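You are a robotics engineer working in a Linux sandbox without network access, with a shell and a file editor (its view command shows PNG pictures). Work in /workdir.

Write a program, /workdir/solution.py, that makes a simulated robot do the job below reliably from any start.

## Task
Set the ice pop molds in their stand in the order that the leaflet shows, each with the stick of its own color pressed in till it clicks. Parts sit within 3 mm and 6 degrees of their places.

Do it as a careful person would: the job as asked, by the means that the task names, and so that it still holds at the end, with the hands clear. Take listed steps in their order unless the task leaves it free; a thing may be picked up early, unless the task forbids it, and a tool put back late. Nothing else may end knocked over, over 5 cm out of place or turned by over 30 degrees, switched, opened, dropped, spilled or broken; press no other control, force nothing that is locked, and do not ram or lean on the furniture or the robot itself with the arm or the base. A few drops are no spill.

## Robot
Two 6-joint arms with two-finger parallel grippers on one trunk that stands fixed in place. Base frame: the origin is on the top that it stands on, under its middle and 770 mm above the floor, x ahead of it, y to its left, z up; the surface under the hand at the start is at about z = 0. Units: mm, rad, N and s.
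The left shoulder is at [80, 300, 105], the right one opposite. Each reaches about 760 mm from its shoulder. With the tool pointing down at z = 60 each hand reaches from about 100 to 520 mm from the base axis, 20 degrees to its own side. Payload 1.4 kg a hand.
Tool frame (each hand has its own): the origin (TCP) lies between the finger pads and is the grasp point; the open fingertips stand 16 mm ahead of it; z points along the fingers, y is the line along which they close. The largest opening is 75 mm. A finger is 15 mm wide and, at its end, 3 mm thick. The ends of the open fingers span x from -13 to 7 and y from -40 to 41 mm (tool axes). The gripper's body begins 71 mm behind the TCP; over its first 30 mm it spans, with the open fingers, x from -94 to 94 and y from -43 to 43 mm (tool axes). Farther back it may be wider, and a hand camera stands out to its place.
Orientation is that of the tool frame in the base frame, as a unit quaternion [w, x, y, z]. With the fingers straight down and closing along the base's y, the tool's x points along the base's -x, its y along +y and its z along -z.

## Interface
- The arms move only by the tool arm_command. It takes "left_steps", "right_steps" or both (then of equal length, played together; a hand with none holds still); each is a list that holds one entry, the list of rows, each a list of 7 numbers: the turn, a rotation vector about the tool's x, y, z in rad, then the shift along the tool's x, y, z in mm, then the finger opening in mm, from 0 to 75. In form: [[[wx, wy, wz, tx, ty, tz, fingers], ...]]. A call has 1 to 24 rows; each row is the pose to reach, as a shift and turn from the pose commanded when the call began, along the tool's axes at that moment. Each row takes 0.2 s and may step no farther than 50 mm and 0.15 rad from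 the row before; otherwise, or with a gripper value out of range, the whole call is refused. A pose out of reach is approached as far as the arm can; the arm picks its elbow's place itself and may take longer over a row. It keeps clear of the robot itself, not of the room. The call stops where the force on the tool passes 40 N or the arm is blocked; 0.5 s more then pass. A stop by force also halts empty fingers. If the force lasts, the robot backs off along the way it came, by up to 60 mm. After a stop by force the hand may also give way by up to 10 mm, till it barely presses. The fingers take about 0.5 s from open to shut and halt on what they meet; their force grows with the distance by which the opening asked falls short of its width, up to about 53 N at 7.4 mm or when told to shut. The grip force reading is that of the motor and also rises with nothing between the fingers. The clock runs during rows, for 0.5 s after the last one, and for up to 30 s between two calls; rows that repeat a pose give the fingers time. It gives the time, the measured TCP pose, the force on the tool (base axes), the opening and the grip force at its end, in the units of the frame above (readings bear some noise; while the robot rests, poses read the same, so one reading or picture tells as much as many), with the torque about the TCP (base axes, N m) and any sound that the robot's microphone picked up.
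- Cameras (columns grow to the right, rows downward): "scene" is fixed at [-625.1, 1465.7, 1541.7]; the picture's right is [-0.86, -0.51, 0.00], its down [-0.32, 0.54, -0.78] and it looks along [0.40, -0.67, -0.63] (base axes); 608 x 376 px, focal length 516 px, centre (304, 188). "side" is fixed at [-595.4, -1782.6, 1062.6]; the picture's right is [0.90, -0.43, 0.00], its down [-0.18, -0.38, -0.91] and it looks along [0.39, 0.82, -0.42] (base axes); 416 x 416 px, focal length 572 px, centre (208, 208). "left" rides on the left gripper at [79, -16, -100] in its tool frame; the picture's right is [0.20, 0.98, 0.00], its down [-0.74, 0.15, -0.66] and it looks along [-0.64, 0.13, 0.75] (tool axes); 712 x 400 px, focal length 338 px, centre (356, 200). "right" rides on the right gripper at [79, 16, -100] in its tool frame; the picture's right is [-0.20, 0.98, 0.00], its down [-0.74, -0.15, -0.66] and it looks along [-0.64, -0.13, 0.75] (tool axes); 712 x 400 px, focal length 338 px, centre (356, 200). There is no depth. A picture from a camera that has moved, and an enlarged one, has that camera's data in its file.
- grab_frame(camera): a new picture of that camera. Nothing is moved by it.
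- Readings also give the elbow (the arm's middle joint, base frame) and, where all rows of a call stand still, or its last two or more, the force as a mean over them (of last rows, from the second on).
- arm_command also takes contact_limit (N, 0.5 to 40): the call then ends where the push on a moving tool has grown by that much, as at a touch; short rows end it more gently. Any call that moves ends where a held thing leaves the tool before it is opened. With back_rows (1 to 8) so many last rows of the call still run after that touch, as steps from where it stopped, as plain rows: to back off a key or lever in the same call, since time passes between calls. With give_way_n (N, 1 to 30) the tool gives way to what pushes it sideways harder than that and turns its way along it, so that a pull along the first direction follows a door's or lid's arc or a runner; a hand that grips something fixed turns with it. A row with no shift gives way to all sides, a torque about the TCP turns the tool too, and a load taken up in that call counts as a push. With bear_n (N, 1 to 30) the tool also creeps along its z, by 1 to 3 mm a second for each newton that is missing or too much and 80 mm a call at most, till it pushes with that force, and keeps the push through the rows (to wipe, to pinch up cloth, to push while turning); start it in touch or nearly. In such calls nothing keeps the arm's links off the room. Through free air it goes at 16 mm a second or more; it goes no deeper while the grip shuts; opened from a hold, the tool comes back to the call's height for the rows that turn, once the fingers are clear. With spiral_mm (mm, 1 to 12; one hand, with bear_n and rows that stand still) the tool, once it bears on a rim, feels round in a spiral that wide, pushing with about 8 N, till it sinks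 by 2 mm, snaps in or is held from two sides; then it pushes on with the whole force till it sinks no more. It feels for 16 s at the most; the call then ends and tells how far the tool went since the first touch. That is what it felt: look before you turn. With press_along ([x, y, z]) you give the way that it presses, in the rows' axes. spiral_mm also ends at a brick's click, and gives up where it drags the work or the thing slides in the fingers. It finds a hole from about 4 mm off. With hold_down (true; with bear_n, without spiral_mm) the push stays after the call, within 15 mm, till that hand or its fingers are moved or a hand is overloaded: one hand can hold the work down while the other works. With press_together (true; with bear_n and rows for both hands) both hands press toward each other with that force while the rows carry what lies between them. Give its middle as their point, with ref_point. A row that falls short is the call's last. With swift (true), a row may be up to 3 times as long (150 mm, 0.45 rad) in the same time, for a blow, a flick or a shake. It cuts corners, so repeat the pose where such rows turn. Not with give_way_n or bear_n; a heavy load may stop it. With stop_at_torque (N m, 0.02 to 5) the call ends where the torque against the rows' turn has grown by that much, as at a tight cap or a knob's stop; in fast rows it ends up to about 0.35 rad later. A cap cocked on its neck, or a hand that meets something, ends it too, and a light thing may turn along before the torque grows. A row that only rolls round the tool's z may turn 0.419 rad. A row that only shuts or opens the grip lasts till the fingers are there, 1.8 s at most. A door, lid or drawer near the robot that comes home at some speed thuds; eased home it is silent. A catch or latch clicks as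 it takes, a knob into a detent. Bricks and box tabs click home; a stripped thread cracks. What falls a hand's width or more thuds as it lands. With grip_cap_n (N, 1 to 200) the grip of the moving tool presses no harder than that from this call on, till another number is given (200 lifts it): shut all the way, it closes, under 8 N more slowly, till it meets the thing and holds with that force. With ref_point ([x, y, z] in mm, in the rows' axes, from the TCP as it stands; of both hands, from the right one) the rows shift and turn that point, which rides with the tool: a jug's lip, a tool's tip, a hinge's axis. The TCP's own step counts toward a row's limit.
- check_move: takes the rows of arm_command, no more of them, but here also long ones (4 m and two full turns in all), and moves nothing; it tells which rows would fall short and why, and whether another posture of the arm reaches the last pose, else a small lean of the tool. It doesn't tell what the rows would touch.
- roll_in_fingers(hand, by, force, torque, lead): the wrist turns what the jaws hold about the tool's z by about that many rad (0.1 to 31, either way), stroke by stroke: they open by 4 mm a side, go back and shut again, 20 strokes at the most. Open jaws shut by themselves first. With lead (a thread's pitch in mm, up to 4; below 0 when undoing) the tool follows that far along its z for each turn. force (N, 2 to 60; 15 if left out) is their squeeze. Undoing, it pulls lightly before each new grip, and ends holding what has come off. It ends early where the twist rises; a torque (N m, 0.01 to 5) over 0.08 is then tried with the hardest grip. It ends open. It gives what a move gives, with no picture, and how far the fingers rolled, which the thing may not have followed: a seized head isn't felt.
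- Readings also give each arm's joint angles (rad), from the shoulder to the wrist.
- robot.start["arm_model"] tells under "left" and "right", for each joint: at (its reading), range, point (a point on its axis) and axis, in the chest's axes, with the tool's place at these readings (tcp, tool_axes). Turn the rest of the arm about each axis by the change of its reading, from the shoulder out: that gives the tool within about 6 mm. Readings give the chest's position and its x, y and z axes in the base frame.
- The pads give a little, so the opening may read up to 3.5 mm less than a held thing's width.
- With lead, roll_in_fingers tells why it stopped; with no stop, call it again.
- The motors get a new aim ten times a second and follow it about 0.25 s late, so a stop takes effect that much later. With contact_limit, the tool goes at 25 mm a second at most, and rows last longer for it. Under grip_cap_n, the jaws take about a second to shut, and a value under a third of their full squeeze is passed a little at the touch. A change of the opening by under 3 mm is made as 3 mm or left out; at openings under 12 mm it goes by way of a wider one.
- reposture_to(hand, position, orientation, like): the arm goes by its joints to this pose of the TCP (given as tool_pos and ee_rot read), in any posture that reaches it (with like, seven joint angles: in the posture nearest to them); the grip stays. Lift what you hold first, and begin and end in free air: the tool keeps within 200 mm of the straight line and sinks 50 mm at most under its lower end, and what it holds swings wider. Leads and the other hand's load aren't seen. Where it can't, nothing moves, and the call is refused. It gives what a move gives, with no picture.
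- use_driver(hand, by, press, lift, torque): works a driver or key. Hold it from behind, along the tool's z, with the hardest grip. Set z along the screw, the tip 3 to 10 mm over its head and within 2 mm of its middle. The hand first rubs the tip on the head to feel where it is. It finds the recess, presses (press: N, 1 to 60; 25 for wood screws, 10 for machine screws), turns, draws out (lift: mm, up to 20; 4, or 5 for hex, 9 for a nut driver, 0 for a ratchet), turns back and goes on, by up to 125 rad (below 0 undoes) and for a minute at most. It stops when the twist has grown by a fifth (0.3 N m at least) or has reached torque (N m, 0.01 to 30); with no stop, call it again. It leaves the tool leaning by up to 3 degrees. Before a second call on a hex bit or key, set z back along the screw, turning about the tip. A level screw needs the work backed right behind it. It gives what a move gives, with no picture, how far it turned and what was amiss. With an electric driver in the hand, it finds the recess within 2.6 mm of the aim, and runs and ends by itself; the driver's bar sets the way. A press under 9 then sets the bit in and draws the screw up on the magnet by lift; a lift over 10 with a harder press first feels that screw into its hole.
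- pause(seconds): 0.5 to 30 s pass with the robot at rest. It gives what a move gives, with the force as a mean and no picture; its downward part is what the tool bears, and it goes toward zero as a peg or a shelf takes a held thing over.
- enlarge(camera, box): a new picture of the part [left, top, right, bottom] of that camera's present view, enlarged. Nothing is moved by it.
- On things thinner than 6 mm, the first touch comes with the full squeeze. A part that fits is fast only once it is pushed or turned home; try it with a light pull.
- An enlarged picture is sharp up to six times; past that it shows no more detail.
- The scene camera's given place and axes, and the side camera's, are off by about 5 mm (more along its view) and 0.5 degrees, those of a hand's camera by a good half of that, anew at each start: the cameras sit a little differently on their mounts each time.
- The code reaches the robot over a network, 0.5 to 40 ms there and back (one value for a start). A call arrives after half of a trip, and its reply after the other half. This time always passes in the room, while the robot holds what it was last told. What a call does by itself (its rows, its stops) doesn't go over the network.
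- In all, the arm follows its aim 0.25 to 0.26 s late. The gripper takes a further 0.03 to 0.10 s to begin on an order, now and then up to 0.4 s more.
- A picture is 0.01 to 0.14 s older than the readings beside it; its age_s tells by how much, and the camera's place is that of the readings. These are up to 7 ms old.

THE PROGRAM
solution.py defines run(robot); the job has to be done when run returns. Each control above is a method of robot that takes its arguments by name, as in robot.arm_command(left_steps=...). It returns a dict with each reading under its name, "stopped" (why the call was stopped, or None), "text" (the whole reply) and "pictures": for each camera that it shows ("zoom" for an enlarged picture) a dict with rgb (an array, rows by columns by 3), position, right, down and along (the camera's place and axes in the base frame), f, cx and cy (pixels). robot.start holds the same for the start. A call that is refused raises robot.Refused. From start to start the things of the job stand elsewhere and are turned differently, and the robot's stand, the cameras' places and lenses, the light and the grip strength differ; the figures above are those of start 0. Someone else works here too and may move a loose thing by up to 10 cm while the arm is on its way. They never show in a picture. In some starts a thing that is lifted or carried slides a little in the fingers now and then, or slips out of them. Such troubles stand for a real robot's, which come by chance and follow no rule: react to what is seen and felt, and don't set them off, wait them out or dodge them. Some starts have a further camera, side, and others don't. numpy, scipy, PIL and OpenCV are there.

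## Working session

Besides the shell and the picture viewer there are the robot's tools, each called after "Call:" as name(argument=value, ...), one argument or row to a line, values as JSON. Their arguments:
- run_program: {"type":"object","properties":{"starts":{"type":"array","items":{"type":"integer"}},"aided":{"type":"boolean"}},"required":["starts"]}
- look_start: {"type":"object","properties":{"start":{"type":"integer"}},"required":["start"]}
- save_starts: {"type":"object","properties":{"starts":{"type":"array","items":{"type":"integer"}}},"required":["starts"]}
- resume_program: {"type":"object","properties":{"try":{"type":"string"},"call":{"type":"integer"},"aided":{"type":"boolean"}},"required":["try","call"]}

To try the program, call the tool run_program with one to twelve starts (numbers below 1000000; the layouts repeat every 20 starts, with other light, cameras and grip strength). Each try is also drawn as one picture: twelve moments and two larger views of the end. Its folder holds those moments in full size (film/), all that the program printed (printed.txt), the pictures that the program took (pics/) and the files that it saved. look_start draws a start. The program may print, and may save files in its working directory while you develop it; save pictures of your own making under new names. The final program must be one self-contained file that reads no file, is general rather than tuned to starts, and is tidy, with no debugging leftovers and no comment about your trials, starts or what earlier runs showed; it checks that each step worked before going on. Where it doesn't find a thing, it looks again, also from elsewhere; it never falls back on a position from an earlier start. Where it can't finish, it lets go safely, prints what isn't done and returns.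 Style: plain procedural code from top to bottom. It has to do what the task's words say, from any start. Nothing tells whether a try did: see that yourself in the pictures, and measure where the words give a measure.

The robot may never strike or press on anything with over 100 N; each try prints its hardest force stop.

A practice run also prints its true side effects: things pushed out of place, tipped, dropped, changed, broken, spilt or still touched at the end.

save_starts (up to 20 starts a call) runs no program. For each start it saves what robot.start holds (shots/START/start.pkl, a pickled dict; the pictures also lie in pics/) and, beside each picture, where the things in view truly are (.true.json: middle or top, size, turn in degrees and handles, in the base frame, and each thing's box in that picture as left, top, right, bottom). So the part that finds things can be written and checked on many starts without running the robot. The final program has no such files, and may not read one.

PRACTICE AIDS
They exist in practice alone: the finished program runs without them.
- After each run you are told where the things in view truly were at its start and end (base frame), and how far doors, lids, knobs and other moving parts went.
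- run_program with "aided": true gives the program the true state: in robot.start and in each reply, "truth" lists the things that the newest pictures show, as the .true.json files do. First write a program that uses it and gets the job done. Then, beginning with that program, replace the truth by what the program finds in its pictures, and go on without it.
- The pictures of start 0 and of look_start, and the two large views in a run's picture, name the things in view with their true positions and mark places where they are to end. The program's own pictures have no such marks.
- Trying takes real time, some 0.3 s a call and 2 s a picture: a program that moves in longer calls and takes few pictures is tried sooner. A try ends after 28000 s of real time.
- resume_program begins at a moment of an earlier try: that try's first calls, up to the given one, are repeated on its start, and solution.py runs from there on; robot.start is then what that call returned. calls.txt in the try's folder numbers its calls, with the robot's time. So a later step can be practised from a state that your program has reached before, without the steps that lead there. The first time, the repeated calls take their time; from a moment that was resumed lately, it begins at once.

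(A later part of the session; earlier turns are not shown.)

```bash
cd /workdir; ls; ls runs; wc -l src/*; cat src/1_base.py src/2_arm.py
```

```text
calib.py
calib2.py
calib3.py
colstat.py
exp_head.py
fing.py
fing2.py
fit_006_start1.pkl
fit_006_start6.pkl
fit_all.pkl
gen_poses.py
kin.py
lib_motion.py
mont.py
pics
runs
shots
solution.py
src
start0
t1.py
t2.py
t3.py
t4.py
t5.py
v
vis0.py
002_start1
003_start0
004_start1
005_start3
006_start1
006_start6
  132 src/1_base.py
  130 src/2_arm.py
  279 src/3_see.py
  230 src/4_map.py
  771 total
"""Set ice pop molds in their stand as the leaflet shows and click each one's stick in.

The hand cameras fit outline models to what they see. One Kalman filter holds the
things' poses together with each arm's reading errors, so moves are made in true
coordinates. Poses are 4 x 4 matrices; lengths are in mm.
"""
from types import SimpleNamespace

import cv2
import numpy as np
from scipy.spatial.transform import Rotation

HANDS = {"left": 1, "right": -1}
JOINTS = [0, 1, 3, 4, 5, 6]
DEG = np.pi / 180
UP = np.array([0.0, 0.0, 1.0])

# Hue, half width of the hue band and least saturation of each colour.
COLOURS = {
    "red": (0, 7, 0.5), "orange": (23, 10, 0.66), "yellow": (48, 11, 0.55),
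    "green": (103, 25, 0.35), "teal": (175, 22, 0.35), "blue": (224, 14, 0.55),
    "purple": (281, 24, 0.33), "pink": (333, 20, 0.22),
}

# A part's frame lies in the middle of its top, y along its wide side, z up.
MAT_Z = 9.0
LENGTH = {"mold": 88.0, "stick": 106.0}
STANDING_Z = {"mold": MAT_Z + 88.0, "stick": MAT_Z + 110.0}
COLLAR = 10.0
TRAY = 41.0
PLATE_Z = MAT_Z + 86.0
HOLES = [np.array([x, y, 0.0]) for x in (30, -30) for y in (99, 33, -33, -99)]


class Trouble(Exception):
    """A step did not work out."""


# ---------------------------------------------------------------- geometry

def turn(vector):
    return cv2.Rodrigues(np.array(vector, float))[0]


def turn_vector(matrix):
    return Rotation.from_matrix(matrix).as_rotvec()


def pose(rotation=np.eye(3), place=(0, 0, 0)):
    result = np.eye(4)
    result[:3, :3], result[:3, 3] = rotation, place
    return result


def shift(x, y, z):
    return pose(place=(x, y, z))


def inverse(frame):
    return pose(frame[:3, :3].T, -frame[:3, :3].T @ frame[:3, 3])


def carried(frame, points):
    return np.asarray(points, float) @ frame[:3, :3].T + frame[:3, 3]


def nudged(frame, change):
    """The frame shifted by change[:3] and turned about its origin by change[3:]."""
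    return pose(turn(change[3:]) @ frame[:3, :3], frame[:3, 3] + change[:3])


def gap(start, end):
    """The change that nudges start onto end."""
    return np.r_[end[:3, 3] - start[:3, 3], turn_vector(end[:3, :3] @ start[:3, :3].T)]


def turned_about(frame, pivot, vector):
    rotation = turn(vector)
    return pose(rotation, pivot - rotation @ pivot) @ frame


def pointing(place, heading, tilt):
    """A tool pose whose fingers lean by tilt from straight down toward heading (degrees)."""
    down = np.diag([-1.0, 1.0, -1.0])
    return pose(turn([0, 0, heading * DEG]) @ turn([0, -tilt * DEG, 0]) @ down, place)


def lean_of(frame):
    return np.arccos(np.clip(frame[2, 2], -1, 1)) / DEG


def ring(depth, width, radius, z):
    """Corners of a rounded rectangle, counterclockwise."""
    angles = np.concatenate([np.linspace(k, k + 1, 5) for k in range(4)]) * np.pi / 2
    signs = np.repeat([(1, 1), (-1, 1), (-1, -1), (1, -1)], 5, axis=0)
    flat = signs * [depth / 2 - radius, width / 2 - radius]
    flat = flat + radius * np.c_[np.cos(angles), np.sin(angles)]
    return np.c_[flat, np.full(20, z)]


def solid(*rings):
    return np.vstack([ring(*sizes) for sizes in rings])


# Each part is a list of convex solids.
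SHAPES = {
    "mold": [
        solid((29, 49, 8.8, 0), (29, 49, 8.8, -COLLAR)),
        solid((24, 42.6, 7.7, -COLLAR), (17.7, 34.7, 4.6, -88)),
    ],
    "stick": [
        solid((8.8, 17.6, 4, 0), (12.2, 21.8, 4.4, -3), (12.2, 21.8, 4.4, -25), (11, 17, 3, -TRAY)),
        solid((33, 53, 8.9, -37), (33, 53, 8.9, -TRAY)),
        solid((19, 38, 6, -TRAY), (18, 37, 6, -48)),
        solid((3.5, 11, 1, -48), (3.5, 11, 1, -102), (3, 6, 1, -106)),
    ],
}
STAND_BOX = solid((120.6, 288.4, 6.5, 0), (120.6, 288.4, 6.5, MAT_Z - PLATE_Z))


def finger_solids(opening):
    """Both fingers as convex solids in the tool frame."""
    sections = [
        [(back, 0, z), (front, 0, z), (outer, thick, z), (back, 2, z)]
        for z, back, front, outer, thick in (
            (14.4, -5.3, 6.7, 6.7, 2.6), (-12.7, -26, 7, 7, 7.2),
            (-50.1, -48.8, 9, 2.4, 27), (-69, -60, 7.3, 7.3, 30.5))
    ]
    pieces = [np.vstack(sections[:2]), np.vstack(sections[1:])]
    return [(piece + [0, opening / 2, 0]) * [1, side, 1] for side in (1, -1) for piece in pieces]


# ---------------------------------------------------------------- the arms and their errors

# Per arm: joint offsets, joint sag per N m, shift and turn of its foot, and of its camera.
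ARM_SPREAD = np.r_[
    np.array([0.7, 0.7, 0.8, 2.5, 2.0, 2.5, 0.01, 0.07, 0.15, 0.2, 0.2, 0.01]) * DEG,
    15, 7, 8, 0.5 * DEG, DEG, 0.5 * DEG, 0.7, 0.7, 0.7, [0.3 * DEG] * 3]
ARM_SAG = np.array([0, 0.04, 0, 0.3, 0.25, 0]) * DEG
LINK_KG = np.array([1.3, 1.0, 0.4, 0.4, 0.7])
PLAY = np.r_[[0.6] * 3, [0.22 * DEG] * 3]
JOINT_MARGIN = np.array([0.05, 0.05, 0.25, 0.05, 0.05, 0.05])


def picture_pose(picture):
    axes = np.array([picture["right"], picture["down"], picture["along"]]).T
    return pose(Rotation.from_matrix(axes).as_matrix(), picture["position"])


def read_pose(reply, hand):
    rotation = Rotation.from_quat(np.roll(reply[hand + "_ee_rot"], -1))
    return pose(rotation.as_matrix(), reply[hand + "_tool_pos"])


def new_arm(start, hand, first_index):
    model = start["arm_model"][hand]
    chest = pose(np.array(start["chest axes"]).T, start["chest position"])
    axes = np.array(model["axis"])[JOINTS] @ chest[:3, :3].T
    tool_axes = Rotation.from_matrix(np.array(model["tool_axes"]).T).as_matrix()
    stated_mount = inverse(read_pose(start, hand)) @ picture_pose(start["pictures"][hand])
    return SimpleNamespace(
        hand=hand, side=HANDS[hand], rest=np.array(model["at"])[JOINTS],
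        limits=np.array(model["range"])[JOINTS],
        axes=axes / np.linalg.norm(axes, axis=1)[:, None],
        points=carried(chest, np.array(model["point"])[JOINTS]),
        tool=chest @ pose(tool_axes, model["tcp"]),
        stated_mount=stated_mount, mount=stated_mount,
        errors=np.r_[np.zeros(6), ARM_SAG, np.zeros(12)],
        index=np.arange(first_index, first_index + 24), opening=75.0, held=None)


def chain(arm, angles):
    """The tool pose at these joint angles, with each joint's axis and a point on it."""
    rotation, place, axes, points = np.eye(3), np.zeros(3), [], []
    for axis, point, angle in zip(arm.axes, arm.points, angles - arm.rest):
        axes.append(rotation @ axis)
        points.append(rotation @ point + place)
        rotation = rotation @ turn(axis * angle)
        place = points[-1] - rotation @ point
    return pose(rotation, place) @ arm.tool, np.array(axes), np.array(points)


def gravity_torques(tool, axes, points):
    middles = np.array([(points[1] + points[2]) / 2, (points[2] + points[3]) / 2,
                        points[4], points[5], carried(tool, (-40, 0, -100))])
    beyond = np.triu(np.ones((6, 5)), -1) * LINK_KG
    levers = beyond @ middles - beyond.sum(1)[:, None] * points
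    return (axes * np.cross(levers, -9.81e-3 * UP)).sum(1)


def true_tool(arm, angles, errors):
    torques = gravity_torques(*chain(arm, angles))
    tool = chain(arm, angles + errors[:6] + errors[6:12] * torques)[0]
    return shift(*errors[12:15]) @ turned_about(tool, arm.points[0], errors[15:18])


def true_mount(arm, errors):
    return nudged(arm.mount, errors[18:])


def camera_slopes(arm, angles):
    """How the camera's pose changes with each of the arm's errors."""
    tool, axes, points = chain(arm, angles)
    place = (tool @ arm.mount)[:3, 3]
    joints = np.c_[np.cross(axes, place - points), axes].T
    foot = np.eye(6)
    foot[:3, 3:] = np.cross(np.eye(3), place - points[0]).T
    sag = joints * gravity_torques(tool, axes, points)
    return np.c_[joints, sag, foot, np.kron(np.eye(2), tool[:3, :3])]


def solve_joints(arm, goal, errors=None):
    """Joint readings that give this pose as read or, with errors, in truth; None if none do."""
    angles = arm.rest.copy()
    offset = goal[:3, 3] - arm.points[0]
    angles[0] = np.arctan2(offset[1], offset[0]) * arm.axes[0, 2]
    wanted = goal
    for _ in range(1 if errors is None else 3):
        for _ in range(25):
            tool, axes, points = chain(arm, angles)
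            miss = gap(tool, wanted) * [1, 1, 1, 200, 200, 200]
            if np.abs(miss).max() < 0.02:
                break
            slopes = np.c_[np.cross(axes, tool[:3, 3] - points), 200 * axes].T
            step = np.linalg.solve(slopes.T @ slopes + np.eye(6), slopes.T @ miss)
            angles += step * min(1, 0.4 / np.abs(step).max())
        else:
            return None
        if errors is not None:
            wanted = tool @ inverse(true_tool(arm, angles, errors)) @ goal
    return angles


def reach(arm, goal):
    """Joint readings for a true pose, or None where that is too near a joint's end."""
    angles = solve_joints(arm, goal, arm.errors)
    if angles is None:
        return None
    inside = np.minimum(angles - arm.limits[:, 0], arm.limits[:, 1] - angles)
    return angles if (inside > JOINT_MARGIN).all() else None


def lean_to_reach(arm, goal, pivot, most=40):
    """The goal leaned away from the shoulder about pivot, no more than it takes to reach it."""
    outward = (goal[:3, 3] - arm.points[0]) * [1, 1, 0]
    axis = np.cross(outward, UP) / np.linalg.norm(outward)
    for lean in np.arange(0, most + 0.1, 1.5):
        leaned = turned_about(goal, pivot, axis * lean * DEG)
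        if reach(arm, leaned) is not None:
            return leaned
    return None


def joint_readings(job, arm, as_read=None):
    angles = solve_joints(arm, read_pose(job.reply, arm.hand) if as_read is None else as_read)
    return np.array(job.reply[arm.hand + "_joint angles"])[JOINTS] if angles is None else angles


def tool_now(job, arm):
    return true_tool(arm, joint_readings(job, arm), arm.errors)
```

```bash
cd /workdir; cat src/3_see.py src/4_map.py
```

```text
# ---------------------------------------------------------------- outlines in pictures

def balanced(rgb):
    """The picture with its colour cast taken out, judged by its greyish parts."""
    image = rgb.astype(np.float32)
    pixels = image[::4, ::4].reshape(-1, 3)
    pixels = pixels[(pixels.max(1) > 30) & (pixels.max(1) < 245)]
    gains = np.ones(3, np.float32)
    for limit in (0.25, 0.15, 0.1):
        scaled = pixels * gains
        grey = pixels[np.ptp(scaled, axis=1) < limit * scaled.max(1)]
        if len(grey) > 200:
            gains = np.median(grey.mean(1, keepdims=True) / grey, axis=0)
    return np.minimum(image * gains, 255)


def new_view(picture, camera, mount, opening):
    """A picture prepared for measuring: colour maps, and a mask of the hand's own fingers."""
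    image = balanced(picture["rgb"])
    smooth = cv2.GaussianBlur(image, (0, 0), 0.6)
    hue, saturation, value = cv2.split(cv2.cvtColor(smooth / 255, cv2.COLOR_RGB2HSV))
    lit = np.clip(saturation * value / 0.04 - 1, 0, 1)
    maps = {}
    for colour, (middle, width, least) in COLOURS.items():
        in_band = np.clip((width + 2 - np.abs((hue - middle + 180) % 360 - 180)) / 4, 0, 1)
        maps[colour] = in_band * np.clip((saturation - least) / 0.12 + 0.5, 0, 1) * lit
    view = SimpleNamespace(
        image=image, maps=maps, hue=hue, saturation=saturation, value=value,
        grey=np.log(smooth.min(2) + 20), camera=camera, focal=picture["f"],
        centre=np.array([picture["cx"], picture["cy"]]) - 0.5,
        hidden=np.zeros(hue.shape, np.uint8))
    view.coloured = cv2.dilate((sum(maps.values()) > 0.5).astype(np.uint8), np.ones((5, 5)))
    paint(view.hidden, [hull_of(view, mount, piece) for piece in finger_solids(opening)], 2)
    view.hidden[330:] = 1
    return view


def depths(camera, points):
    return (points - camera[:3, 3]) @ camera[:3, 2]


def project(view, camera, points):
    local = (points - camera[:3, 3]) @ camera[:3, :3]
    return local[..., :2] / np.maximum(local[..., 2:], 5) * view.focal + view.centre


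def ray(view, pixel):
    return view.camera[:3, :3] @ np.r_[(np.array(pixel) - view.centre) / view.focal, 1]


def hull_of(view, camera, points):
    return cv2.convexHull(project(view, camera, points).astype(np.float32))[:, 0]


def paint(mask, hulls, rim=0):
    for hull in hulls:
        corners = np.round(np.clip(hull, -3000, 3000) * 8).astype(np.int32)
        cv2.fillConvexPoly(mask, corners, 1, shift=3)
        if rim:
            cv2.polylines(mask, [corners], True, 1, 2 * rim + 1, shift=3)
    return mask


def sample(image, pixels):
    pixels = pixels.astype(np.float32)
    return cv2.remap(image, pixels[..., 0], pixels[..., 1], cv2.INTER_LINEAR,
                     borderMode=cv2.BORDER_REPLICATE)


def in_sight(mask, pixels):
    """Which pixels lie in the picture and off the mask."""
    limits = np.array(mask.shape[::-1]) - 5
    inside = ((pixels > 4) & (pixels < limits)).all(1)
    columns, rows = np.round(pixels[inside]).astype(int).T
    inside[inside] = mask[rows, columns] == 0
    return inside


def beyond_hull(hull, pixels):
    """How far pixels lie outside a convex outline (below zero inside)."""
    sides = np.roll(hull, -1, axis=0) - hull
    normals = sides[:, ::-1] * [1, -1] / (np.linalg.norm(sides, axis=1)[:, None] + 1e-9)
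    return (pixels @ normals.T - (hull * normals).sum(1)).max(1)


def outline(view, camera, corners, step=4.0):
    """Points along a convex solid's outline, with their pixels and outward normals."""
    flat = project(view, camera, corners)
    first = cv2.convexHull(flat.astype(np.float32), returnPoints=False).ravel()
    second = np.roll(first, -1)
    sides = flat[second] - flat[first]
    lengths = np.linalg.norm(sides, axis=1) + 1e-9
    ends = np.cumsum(lengths)
    along = np.arange(step / 2, min(ends[-1], 5000), step)
    side = np.searchsorted(ends, along)
    share = 1 - (ends[side] - along) / lengths[side]
    near, far = (np.maximum(depths(camera, corners[end[side]]), 5) for end in (first, second))
    weight = (share * near / (share * near + (1 - share) * far))[:, None]
    points = corners[first[side]] * (1 - weight) + corners[second[side]] * weight
    normals = sides[side][:, ::-1] * [1, -1] / lengths[side, None]
    return points, flat[first[side]] + sides[side] * share[:, None], normals


def silhouette(view, camera, solids, others=()):
    """The outline of several solids together, less what runs inside the other hulls."""
    hulls = [hull_of(view, camera, piece) for piece in solids]
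    pieces = []
    for k, piece in enumerate(solids):
        points, pixels, normals = outline(view, camera, piece)
        keep = np.ones(len(points), bool)
        for hull in hulls[:k] + hulls[k + 1:] + list(others):
            keep &= beyond_hull(hull, pixels) > 1.5
        pieces.append((points[keep], pixels[keep], normals[keep]))
    return [np.concatenate(column) for column in zip(*pieces)]


def profiles(image, pixels, normals, span):
    steps = np.arange(-span, span + 0.5)
    return sample(image, pixels[:, None] + steps[:, None] * normals[:, None])


def peak(values, index):
    """Where each row peaks near its index, to a fraction of a step."""
    rows = np.arange(len(values))
    before, at, after = (values[rows, index + k] for k in (-1, 0, 1))
    bend = np.minimum(before - 2 * at + after, -1e-6)
    return index + np.clip(0.5 * (before - after) / bend, -0.7, 0.7)


def colour_edges(view, colour, pixels, normals, span):
    """How far along each normal the colour ends, and whether it clearly does."""
    member = profiles(view.maps[colour], pixels, normals, span + 4)
    three = (member[:, :-2] + member[:, 1:-1] + member[:, 2:]) / 3
    drop = three[:, 1:-5] - three[:, 5:-1]
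    best = np.argmax(drop * (1 - 0.3 * np.linspace(-1, 1, 2 * span + 1) ** 2), axis=1)
    shades = profiles(view.image, pixels, normals, span + 3)
    contrast = np.linalg.norm(shades[:, 2:] - shades[:, :-2], axis=2)
    rows = np.arange(len(pixels))
    sharpest = best + 1 + np.argmax(contrast[rows[:, None], best[:, None] + [1, 2, 3]], axis=1)
    return peak(contrast, sharpest) - span - 2, drop[rows, best] > 0.35


def shade_edges(grey, pixels, normals, span):
    """How far along each normal the picture turns darker, and whether it clearly does."""
    shades = profiles(grey, pixels, normals, span + 2)
    drop = shades[:, :-2] - shades[:, 2:]
    score = np.minimum(drop, 0.3 + 0.2 * drop)[:, 1:-1]
    best = 1 + np.argmax(score * (1 - 0.5 * np.linspace(-1, 1, 2 * span + 1) ** 2), axis=1)
    return peak(drop, best) - span - 1, drop[np.arange(len(pixels)), best] > 0.08


def edge_slopes(view, camera, points, normals, origin):
    """How far outline points move along their normals as their body is nudged about origin."""
    local = (points - camera[:3, 3]) @ camera[:3, :3]
    slopes = np.c_[normals, -(normals * local[:, :2]).sum(1) / local[:, 2]]
    slopes = slopes * (view.focal / local[:, 2:]) @ camera[:3, :3].T
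    return np.c_[slopes, np.cross(points - origin, slopes)]


def edge_weights(offsets, clear, span):
    """Robust weights; a wide search is trusted less."""
    return clear / (1 + (offsets / max(0.8, span / 3)) ** 2) / max(1.5, span / 3) ** 2


def agreement(offsets, clear):
    return float(np.mean(clear & (np.abs(offsets) < 1.6))) if len(offsets) else 0.0


def fit_body(view, camera, start, spread, edges_at, spans):
    """Fit one body's pose to its edges; spread is the covariance of the start's error."""
    change, share, count = np.zeros(6), 0.0, 0
    for span in spans:
        frame = nudged(start, change)
        points, normals, offsets, clear = edges_at(frame, span)
        share, count = agreement(offsets, clear), len(points)
        if count < 8:
            break
        slopes = edge_slopes(view, camera, points, normals, frame[:3, 3])
        weighted = slopes.T * edge_weights(offsets, clear, span)
        change = np.linalg.solve(np.eye(6) + spread @ weighted @ slopes,
                                 spread @ weighted @ (offsets + slopes @ change))
    return nudged(start, change), share, count


NO_EDGES = np.zeros((0, 3)), np.zeros((0, 2)), np.zeros(0), np.zeros(0, bool)


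def calibrate_mount(arm, picture, opening):
    """Find where the camera truly sits from the outline of the open fingers."""
    view = new_view(picture, arm.mount, arm.mount, opening)
    dark = np.log(cv2.GaussianBlur(view.image.max(2), (0, 0), 0.6) + 60)

    def edges_at(frame, span):
        solids = [carried(frame, piece) for piece in finger_solids(opening)]
        points, pixels, normals = (column for column in silhouette(view, arm.mount, solids))
        keep = pixels[:, 1] < 265
        offsets, clear = shade_edges(-dark, pixels[keep], normals[keep], span)
        return points[keep], normals[keep], offsets, clear

    spread = np.diag(np.r_[[3.0] * 3, [0.15 * DEG] * 3] ** 2)
    spans = (24, 20, 16, 12, 9, 6, 4, 3, 3)
    fingers, share, _ = fit_body(view, arm.mount, np.eye(4), spread, edges_at, spans)
    if share > 0.6:
        arm.mount = inverse(fingers) @ arm.mount
    return share > 0.6


def stand_outline(view, camera, frame):
    """Edge points of the plate and its holes; the normals point off the plate's face."""
    rims = [outline(view, camera, carried(frame, STAND_BOX[:20]), 5.0)]
    if depths(camera, carried(frame, STAND_BOX[:20])).min() < 10:
        corners = carried(frame, STAND_BOX[:20])
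        sides = np.roll(corners, -1, axis=0) - corners
        long = np.flatnonzero(np.linalg.norm(sides, axis=1) > 50)
        points = np.vstack([corners[k] + np.linspace(0, 1, 60)[:, None] * sides[k] for k in long])
        ahead = np.repeat(sides[long], 60, axis=0) * 0.001
        keep = depths(camera, points) > 30
        pixels = project(view, camera, points[keep])
        along = project(view, camera, (points + ahead)[keep]) - pixels
        normals = along[:, ::-1] * [-1, 1] / np.linalg.norm(along, axis=1)[:, None]
        rims = [(points[keep], pixels, normals)]
    for hole in HOLES:
        lips = [carried(frame, hole + ring(*sizes))
                for sizes in ((24.2, 43.6, 7.8, -0.9), (26, 45.4, 8.7, 0))]
        if depths(camera, lips[0]).min() > 30:
            for lip, other in (lips, lips[::-1]):
                points, pixels, normals = outline(view, camera, lip)
                keep = beyond_hull(hull_of(view, camera, other), pixels) < 0
                rims.append((points[keep], pixels[keep], -normals[keep]))
    return [np.concatenate(column) for column in zip(*rims)]


def stand_edges(view, camera, frame, span, hidden):
    points, pixels, normals = stand_outline(view, camera, frame)
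    keep = in_sight(hidden | view.coloured, pixels) & (depths(camera, points) < 420)
    if not keep.any():
        return NO_EDGES
    return points[keep], normals[keep], *shade_edges(view.grey, pixels[keep], normals[keep], span)


def behind_stand(job, camera, points):
    """Which points the stand's box hides."""
    if "stand" not in job.things:
        return np.zeros(len(points), bool)
    to_stand = inverse(job.things["stand"].pose)
    starts = carried(to_stand, points)
    ways = carried(to_stand, camera[:3, 3]) - starts + 1e-9
    low, high = (STAND_BOX.min(0) - starts) / ways, (STAND_BOX.max(0) - [0, 0, 1] - starts) / ways
    enter, leave = np.minimum(low, high).max(1), np.maximum(low, high).min(1)
    return (enter < leave) & (leave > 0) & (enter < 1)


def shown_solids(name, frame, in_hand=False):
    """A part's solids, without the blade of a stick that stands in something."""
    solids = SHAPES[name[1]]
    if name[1] == "stick" and not in_hand and lean_of(frame) < 30:
        solids = solids[:2]
    return [carried(frame, piece) for piece in solids]


def part_edges(job, view, camera, name, frame, span, hidden, others=(), in_hand=False):
    solids = shown_solids(name, frame, in_hand)
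    if depths(camera, np.vstack(solids)).min() < 20:
        return NO_EDGES
    points, pixels, normals = silhouette(view, camera, solids, others)
    keep = in_sight(hidden, pixels) & ~behind_stand(job, camera, points)
    if not keep.any():
        return NO_EDGES
    points, pixels, normals = points[keep], pixels[keep], normals[keep]
    offsets, clear = colour_edges(view, name[0], pixels, normals, span)
    clear &= in_sight(hidden, pixels + normals * offsets[:, None])
    return points, normals, offsets, clear


def part_hulls(view, camera, name, frame, in_hand=False):
    return [hull_of(view, camera, piece) for piece in shown_solids(name, frame, in_hand)
            if depths(camera, piece).min() > 10]


# ---------------------------------------------------------------- the map of things

NAMES = ["stand"] + [(colour, kind) for kind in SHAPES for colour in COLOURS]
STATES = 48 + 6 * len(NAMES)


def new_job(robot):
    arms = {hand: new_arm(robot.start, hand, 24 * k) for k, hand in enumerate(HANDS)}
    covariance = np.diag(np.r_[ARM_SPREAD, ARM_SPREAD, np.zeros(STATES - 48)] ** 2)
    return SimpleNamespace(robot=robot, reply=robot.start, arms=arms, things={},
                           covariance=covariance)


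def spread_of(across, up, lean, spin):
    return np.diag(np.array([across, across, up, lean * DEG, lean * DEG, spin * DEG]) ** 2)


def index_of(name):
    return 48 + 6 * NAMES.index(name) + np.arange(6)


def remember(job, name, frame, spread):
    """Put a thing on the map, forgetting what was known of it."""
    index = index_of(name)
    job.covariance[index] = job.covariance[:, index] = 0
    job.covariance[np.ix_(index, index)] = spread
    job.things[name] = SimpleNamespace(pose=frame)


def doubt(job, name, spread):
    job.covariance[np.ix_(index_of(name), index_of(name))] += spread


def measure_things(job, view, camera, frames, span):
    """The edges of all mapped things in the view, nearer ones hiding those behind."""
    distance = {name: np.linalg.norm(frame[:3, 3] - camera[:3, 3])
                for name, frame in frames.items() if name != "stand"}
    hulls = {name: part_hulls(view, camera, name, frames[name]) for name in distance}
    hidden, edges = view.hidden.copy(), {}
    for name in sorted(distance, key=distance.get):
        twin = hulls.get((name[0], "stick" if name[1] == "mold" else "mold"), ())
        if distance[name] < 400 and hulls[name]:
            edges[name] = part_edges(job, view, camera, name, frames[name], span, hidden, twin)
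        paint(hidden, hulls[name], 2)
    if "stand" in frames:
        edges["stand"] = stand_edges(view, camera, frames["stand"], span, view.hidden)
    return {name: found for name, found in edges.items() if len(found[0]) >= 8}


def fit_map(job, arm, view, spans, ignored):
    """Fit the camera and all mapped things to a view together; the map stays as it is."""
    prior = np.zeros((STATES + 6, STATES + 6))
    prior[:STATES, :STATES], prior[STATES:, STATES:] = job.covariance, np.diag(PLAY ** 2)
    to_camera = np.zeros((6, STATES + 6))
    to_camera[:, arm.index], to_camera[:, STATES:] = camera_slopes(arm, view.angles), np.eye(6)
    change = np.zeros(STATES + 6)
    for span in (*spans, None):
        errors = arm.errors + change[arm.index]
        camera = true_tool(arm, view.angles, errors) @ true_mount(arm, errors)
        camera = nudged(camera, change[STATES:])
        frames = {name: nudged(thing.pose, change[index_of(name)])
                  for name, thing in job.things.items()}
        edges = measure_things(job, view, camera, frames, span or 3)
        if span is None:
            break
        gain, pull = np.zeros_like(prior), np.zeros(STATES + 6)
        for name, (points, normals, offsets, clear) in edges.items():
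            if name not in ignored:
                slopes = -edge_slopes(view, camera, points, normals, camera[:3, 3]) @ to_camera
                slopes[:, index_of(name)] = edge_slopes(
                    view, camera, points, normals, frames[name][:3, 3])
                weighted = slopes.T * edge_weights(offsets, clear, span)
                gain += weighted @ slopes
                pull += weighted @ offsets
        posterior = np.linalg.solve(np.eye(STATES + 6) + prior @ gain, prior)
        change = posterior @ (pull + gain @ change)
    seen = {name: (agreement(*found[2:]), len(found[0])) for name, found in edges.items()}
    return SimpleNamespace(errors=errors, camera=camera, frames=frames, seen=seen, change=change,
                           covariance=(posterior + posterior.T)[:STATES, :STATES] / 2)


def fits(name, share):
    return share > (0.4 if name == "stand" else 0.55)


def track(job, arm, view, spans=(10, 7, 5, 3, 3)):
    """Update the map from a view. Things that don't match their outline don't count."""
    fit = fit_map(job, arm, view, spans, ())
    misfits = [name for name, (share, _) in fit.seen.items() if not fits(name, share)]
    if misfits:
        fit = fit_map(job, arm, view, spans, misfits)
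    job.covariance = fit.covariance
    for other in job.arms.values():
        other.errors = other.errors + fit.change[other.index]
    for name, frame in fit.frames.items():
        job.things[name].pose = frame
    view.camera, view.seen = fit.camera, fit.seen


def confirmed(view, name, least=25):
    share, count = view.seen.get(name, (0, 0))
    return count >= least and fits(name, share)


def take_view(job, arm):
    picture = job.robot.grab_frame(camera=arm.hand)["pictures"][arm.hand]
    angles = joint_readings(job, arm, picture_pose(picture) @ inverse(arm.stated_mount))
    mount = true_mount(arm, arm.errors)
    camera = true_tool(arm, angles, arm.errors) @ mount
    view = new_view(picture, camera, mount, job.reply[arm.hand + "_gripper_width"])
    view.angles, view.seen, view.picture = angles, {}, picture
    return view


# ---------------------------------------------------------------- finding things

def resting_poses(kind):
    """The ways a part can stand, at the origin."""
    return [pose(turn([0, 0, spin * DEG]), (0, 0, STANDING_Z[kind])) for spin in range(-90, 90, 30)]


def blob_match(view, name, blob, visible, frame):
    """Slide a part's outline over a colour blob; gives the overlap and the pose for it."""
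    middle = np.vstack(shown_solids(name, frame)).mean(0)
    hulls = part_hulls(view, view.camera, name, frame)
    if len(hulls) < 2:
        return 0.0, frame
    scale, slack = 3, 10
    corner = np.floor(np.vstack(hulls).min(0) / scale).astype(int)
    size = np.ceil(np.vstack(hulls).max(0) / scale).astype(int) - corner + 1
    if size.max() > 200:
        return 0.0, frame
    stencil = paint(np.zeros(size[::-1], np.uint8), [hull / scale - corner for hull in hulls])
    window = np.float32([[1, 0, slack - corner[0]], [0, 1, slack - corner[1]]])
    covered, shown = (
        cv2.matchTemplate(cv2.warpAffine(image, window, tuple(size + 2 * slack)),
                          stencil.astype(np.float32), cv2.TM_CCORR) for image in (blob, visible))
    overlap = covered / (shown + blob.sum() - covered + 0.1 * (stencil.sum() - shown))
    row, column = np.unravel_index(np.argmax(overlap), overlap.shape)
    pixel = project(view, view.camera, middle) + scale * (np.array([column, row]) - slack)
    return overlap[row, column], placed_on_ray(view, frame, middle, pixel)


def placed_on_ray(view, frame, middle, pixel):
    """The frame moved level so that its point middle shows at this pixel."""
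    way = ray(view, pixel)
    distance = np.clip((middle[2] - view.camera[2, 3]) / min(way[2], -1e-3), 40, 700)
    return shift(*(view.camera[:3, 3] + distance * way - middle)[:2], 0) @ frame


def shrunk(image):
    return cv2.blur(image.astype(np.float32), (3, 3))[::3, ::3]


def find_part(job, view, name, poses, least=0.6):
    """The best place for a part among the unexplained blobs of its colour, or None."""
    colour = name[0]
    free = (view.maps[colour] > 0.5) & (view.hidden == 0)
    twin = (colour, "stick" if name[1] == "mold" else "mold")
    covered = view.hidden.copy()
    if twin in job.things:
        paint(covered, part_hulls(view, view.camera, twin, job.things[twin].pose), 3)
    free &= covered == 0
    other_colours = sum(view.maps[other] for other in COLOURS if other != colour) > 0.5
    visible = shrunk((covered == 0) * (1 - 0.7 * other_colours))
    joined = cv2.morphologyEx(free.astype(np.uint8), cv2.MORPH_CLOSE, np.ones((7, 7)))
    count, labels, stats, middles = cv2.connectedComponentsWithStats(joined)
    best = least, None
    for label in sorted(range(1, count), key=lambda k: -stats[k, cv2.CC_STAT_AREA])[:3]:
        if stats[label, cv2.CC_STAT_AREA] < 400:
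            break
        blob = shrunk(labels == label)
        for frame in poses:
            middle = np.vstack(shown_solids(name, frame)).mean(0)
            overlap, frame = blob_match(
                view, name, blob, visible, placed_on_ray(view, frame, middle, middles[label]))
            if overlap > 0.3:
                overlap, frame = blob_match(view, name, blob, visible, frame)
            if overlap > best[0] and np.linalg.norm(frame[:3, 3] - view.camera[:3, 3]) < 380:
                best = overlap, frame
    return best[1]


def find_standing_parts(job, arm, view):
    """Add the parts that stand in the view and are not yet on the map."""
    added = []
    for name in NAMES[1:]:
        if name not in job.things:
            frame = find_part(job, view, name, resting_poses(name[1]))
            if frame is not None:
                remember(job, name, frame, spread_of(20, 0.3, 0.1 if name[1] == "mold" else 1, 15))
                added.append(name)
    if added:
        trial = fit_map(job, arm, view, (14, 12, 10, 8, 6, 4, 3), ())
        for name in added:
            share, count = trial.seen.get(name, (0, 0))
            if share < 0.65 or count < 25:
                del job.things[name]
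    track(job, arm, view, (14, 12, 10, 8, 6, 4, 3, 3))


def find_stand(views):
    """Search the views, laid flat at the plate's height, for the pattern of its edges."""
    cell, origin = 2.0, np.array([60.0, -400.0])
    grid = np.stack(np.meshgrid(np.arange(270), np.arange(400), indexing="ij"), axis=2)
    floor = np.dstack([origin + cell * grid, np.full(grid.shape[:2], PLATE_Z)])
    slopes = np.zeros((*grid.shape[:2], 2), np.float32)
    for view in views:
        pixels = project(view, view.camera, floor)
        usable = in_sight(view.hidden | view.coloured, pixels.reshape(-1, 2)).reshape(grid.shape[:2])
        usable &= (depths(view.camera, floor) > 30) & (depths(view.camera, floor) < 400)
        flat = cv2.GaussianBlur(sample(view.grey, pixels), (0, 0), 1.0)
        change = np.dstack(np.gradient(flat))
        usable = cv2.erode(usable.astype(np.uint8), np.ones((3, 3)))
        slopes += change / (np.linalg.norm(change, axis=2) + 0.05)[..., None] * usable[..., None]
    slopes = cv2.GaussianBlur(slopes, (0, 0), 1.0)
    best = -np.inf, None
    for spin in np.arange(-90, 90, 2) * DEG:
        rotation, stencil = turn([0, 0, spin]), np.zeros((165, 165), np.uint8)
        paint(stencil, [(STAND_BOX[:20] @ rotation.T)[:, 1::-1] / cell + 82])
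        holes = [((hole + ring(24, 44, 8, 0)) @ rotation.T)[:, 1::-1] / cell + 82 for hole in HOLES]
        stencil = stencil - paint(np.zeros_like(stencil), holes)
        pattern = np.dstack(np.gradient(stencil.astype(np.float32)))
        scores = cv2.matchTemplate(slopes, pattern, cv2.TM_CCORR)
        corner = np.array(np.unravel_index(np.argmax(scores), scores.shape))
        if scores.max() > best[0]:
            best = scores.max(), pose(rotation, (*(origin + cell * (corner + 82)), PLATE_Z))
    return best[1]
```

View /workdir/start0/pics/000_scene.png

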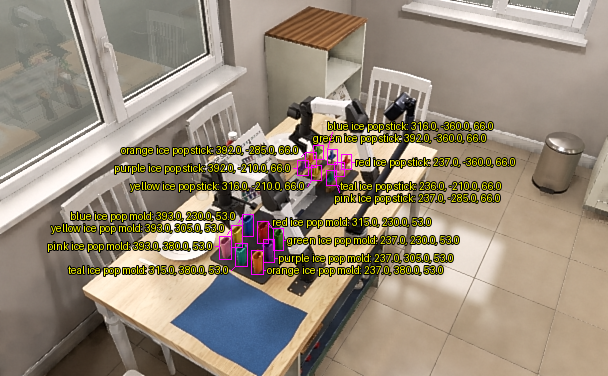

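```bash
cd /workdir; cat solution.py | head -120; cat mont.py; ls runs/006_start1 runs/006_start1/pics | head -40; ls shots/0 shots/0/pics
```

```text
import numpy as np, pickle, cv2
from scipy.spatial.transform import Rotation as Rot
def q2R(q): return Rot.from_quat([q[1],q[2],q[3],q[0]]).as_matrix()
DOWN=np.diag([-1.,1.,-1.])
def Rz(a): return Rot.from_euler('z',a,degrees=True).as_matrix()
def Ry(a): return Rot.from_euler('y',a,degrees=True).as_matrix()
def Rx(a): return Rot.from_euler('x',a,degrees=True).as_matrix()
def ori(az,tilt): return Rz(az)@Ry(-tilt)@DOWN
cmd={h:[np.array([400.,300 if h=='left' else -300,130.]),DOWN.copy()] for h in ('left','right')}
log=[]; S={}
def move(h,p,R,g=75,tag='',**kw):
    robot=S['robot']
    p0,R0=cmd[h]; p=np.array(p,float)
    w=Rot.from_matrix(R0.T@R).as_rotvec(); t=R0.T@(p-p0)
    n=int(max(1,np.ceil(np.linalg.norm(t)/30),np.ceil(np.linalg.norm(w)/0.12)))
    rows=[list(w*(i+1)/n)+list(t*(i+1)/n)+[g] for i in range(n)]
    r=robot.arm_command(**{h+'_steps':[rows]},**kw)
    cmd[h]=[p,R]
    print(h,p.round(1),'->',r[h+'_tool_pos'],np.degrees(Rot.from_matrix(q2R(r[h+'_ee_rot'])@R.T).as_rotvec()).round(1),r['stopped'],r[h+'_force'],'OUT' if 'out of reach' in r['text'] else '')
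    r['cmd']=(h,p,R); S['last']=r
    log.append(r)
    return r
def pic(c):
    r=S['robot'].grab_frame(camera=c); r['state']=S.get('last'); log.append(r); return r
def zoom(c,box):
    r=S['robot'].enlarge(camera=c,box=box); r['state']=S.get('last'); r['zoom_of']=c; log.append(r); return r
P= {'left': [[294, 287, 162, -24, 28], [321, 321, 200, 2, 33], [312, 260, 207, -23, 26], [248, 346, 190, -10, 15], [233, 272, 197, 7, 22], [329, 347, 167, -63, 18], [300, 324, 165, -69, 10], [353, 416, 161, -56, 34], [356, 318, 213, -55, 29], [298, 352, 187, -51, 27], [285, 128, 207, -47, 18], [288, 229, 177, -85, 31], [325, 184, 213, -44, 26], [329, 125, 168, -58, 25], [273, 145, 210, -64, 20], [294, 35, 189, -92, 34], [302, -26, 197, -88, 20], [322, 113, 164, -78, 26], [308, 97, 186, -63, 27], [344, -37, 164, -93, 30], [301, 64, 169, -3, 11], [296, 14, 204, -10, 35], [265, 144, 204, -11, 28], [298, 91, 210, -27, 29], [284, 129, 165, -2, 28]], 'right': [[310, -292, 204, 14, 13], [304, -345, 168, -10, 29], [328, -344, 183, -24, 34], [280, -335, 210, 1, 30], [269, -267, 186, 4, 15], [350, -370, 162, 63, 20], [305, -347, 173, 61, 23], [342, -347, 186, 58, 24], [349, -306, 171, 66, 28], [321, -323, 166, 72, 29], [289, -171, 189, 75, 22], [314, -168, 181, 61, 21], [287, -132, 190, 61, 21], [291, -169, 214, 71, 30], [299, -116, 213, 46, 34], [301, -43, 168, 95, 15], [333, -51, 178, 70, 17], [294, -18, 188, 88, 27], [341, 3, 188, 74, 25], [290, 9, 200, 75, 31], [286, -49, 177, 21, 23], [271, -127, 175, 3, 20], [300, -132, 169, 24, 4], [280, -60, 172, 16, 8], [273, -138, 183, 15, 21]]}
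def run(robot):
    S['robot']=robot
    move('left',[380,300,200],ori(0,25))
    move('right',[380,-300,200],ori(0,25))
    for h,sg in (('left',1),('right',-1)):
        for x,y,z,az,t in P[h]:
            move(h,[x,y,z],ori(az,t)); pic(h)
        move(h,[300,sg*150,210],ori(-20*sg,25))
        move(h,[300,sg*300,210],ori(0,25))
    pickle.dump(log,open('log.pkl','wb'))
import sys,cv2,numpy as np
out=sys.argv[1]; cols=int(sys.argv[2]); rot=sys.argv[3]=='r'
ims=[cv2.imread(f) for f in sys.argv[4:]]
if rot: ims=[i[::-1,::-1] for i in ims]
h=max(i.shape[0] for i in ims); w=max(i.shape[1] for i in ims)
ims=[cv2.copyMakeBorder(np.ascontiguousarray(i),0,h-i.shape[0],0,w-i.shape[1],cv2.BORDER_CONSTANT) for i in ims]
while len(ims)%cols: ims.append(np.zeros_like(ims[0]))
cv2.imwrite(out,np.vstack([np.hstack(ims[k:k+cols]) for k in range(0,len(ims),cols)]))
runs/006_start1:
calls.txt
film
film.png
log.pkl
pics
printed.txt
solution.py

runs/006_start1/pics:
000_left.json
000_left.png
000_right.json
000_right.png
000_scene.json
000_scene.png
000_side.json
000_side.png
004_left.json
004_left.png
007_left.json
007_left.png
009_left.json
009_left.png
011_left.json
011_left.png
013_left.json
013_left.png
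016_left.json
016_left.png
018_left.json
018_left.png
020_left.json
020_left.png
022_left.json
022_left.png
024_left.json
024_left.png
027_left.json
027_left.png
shots/0:
pics
start.pkl

shots/0/pics:
000_left.json
000_left.png
000_left.true.json
000_right.json
000_right.png
000_right.true.json
000_scene.json
000_scene.png
000_scene.true.json
000_side.json
000_side.png
000_side.true.json
```

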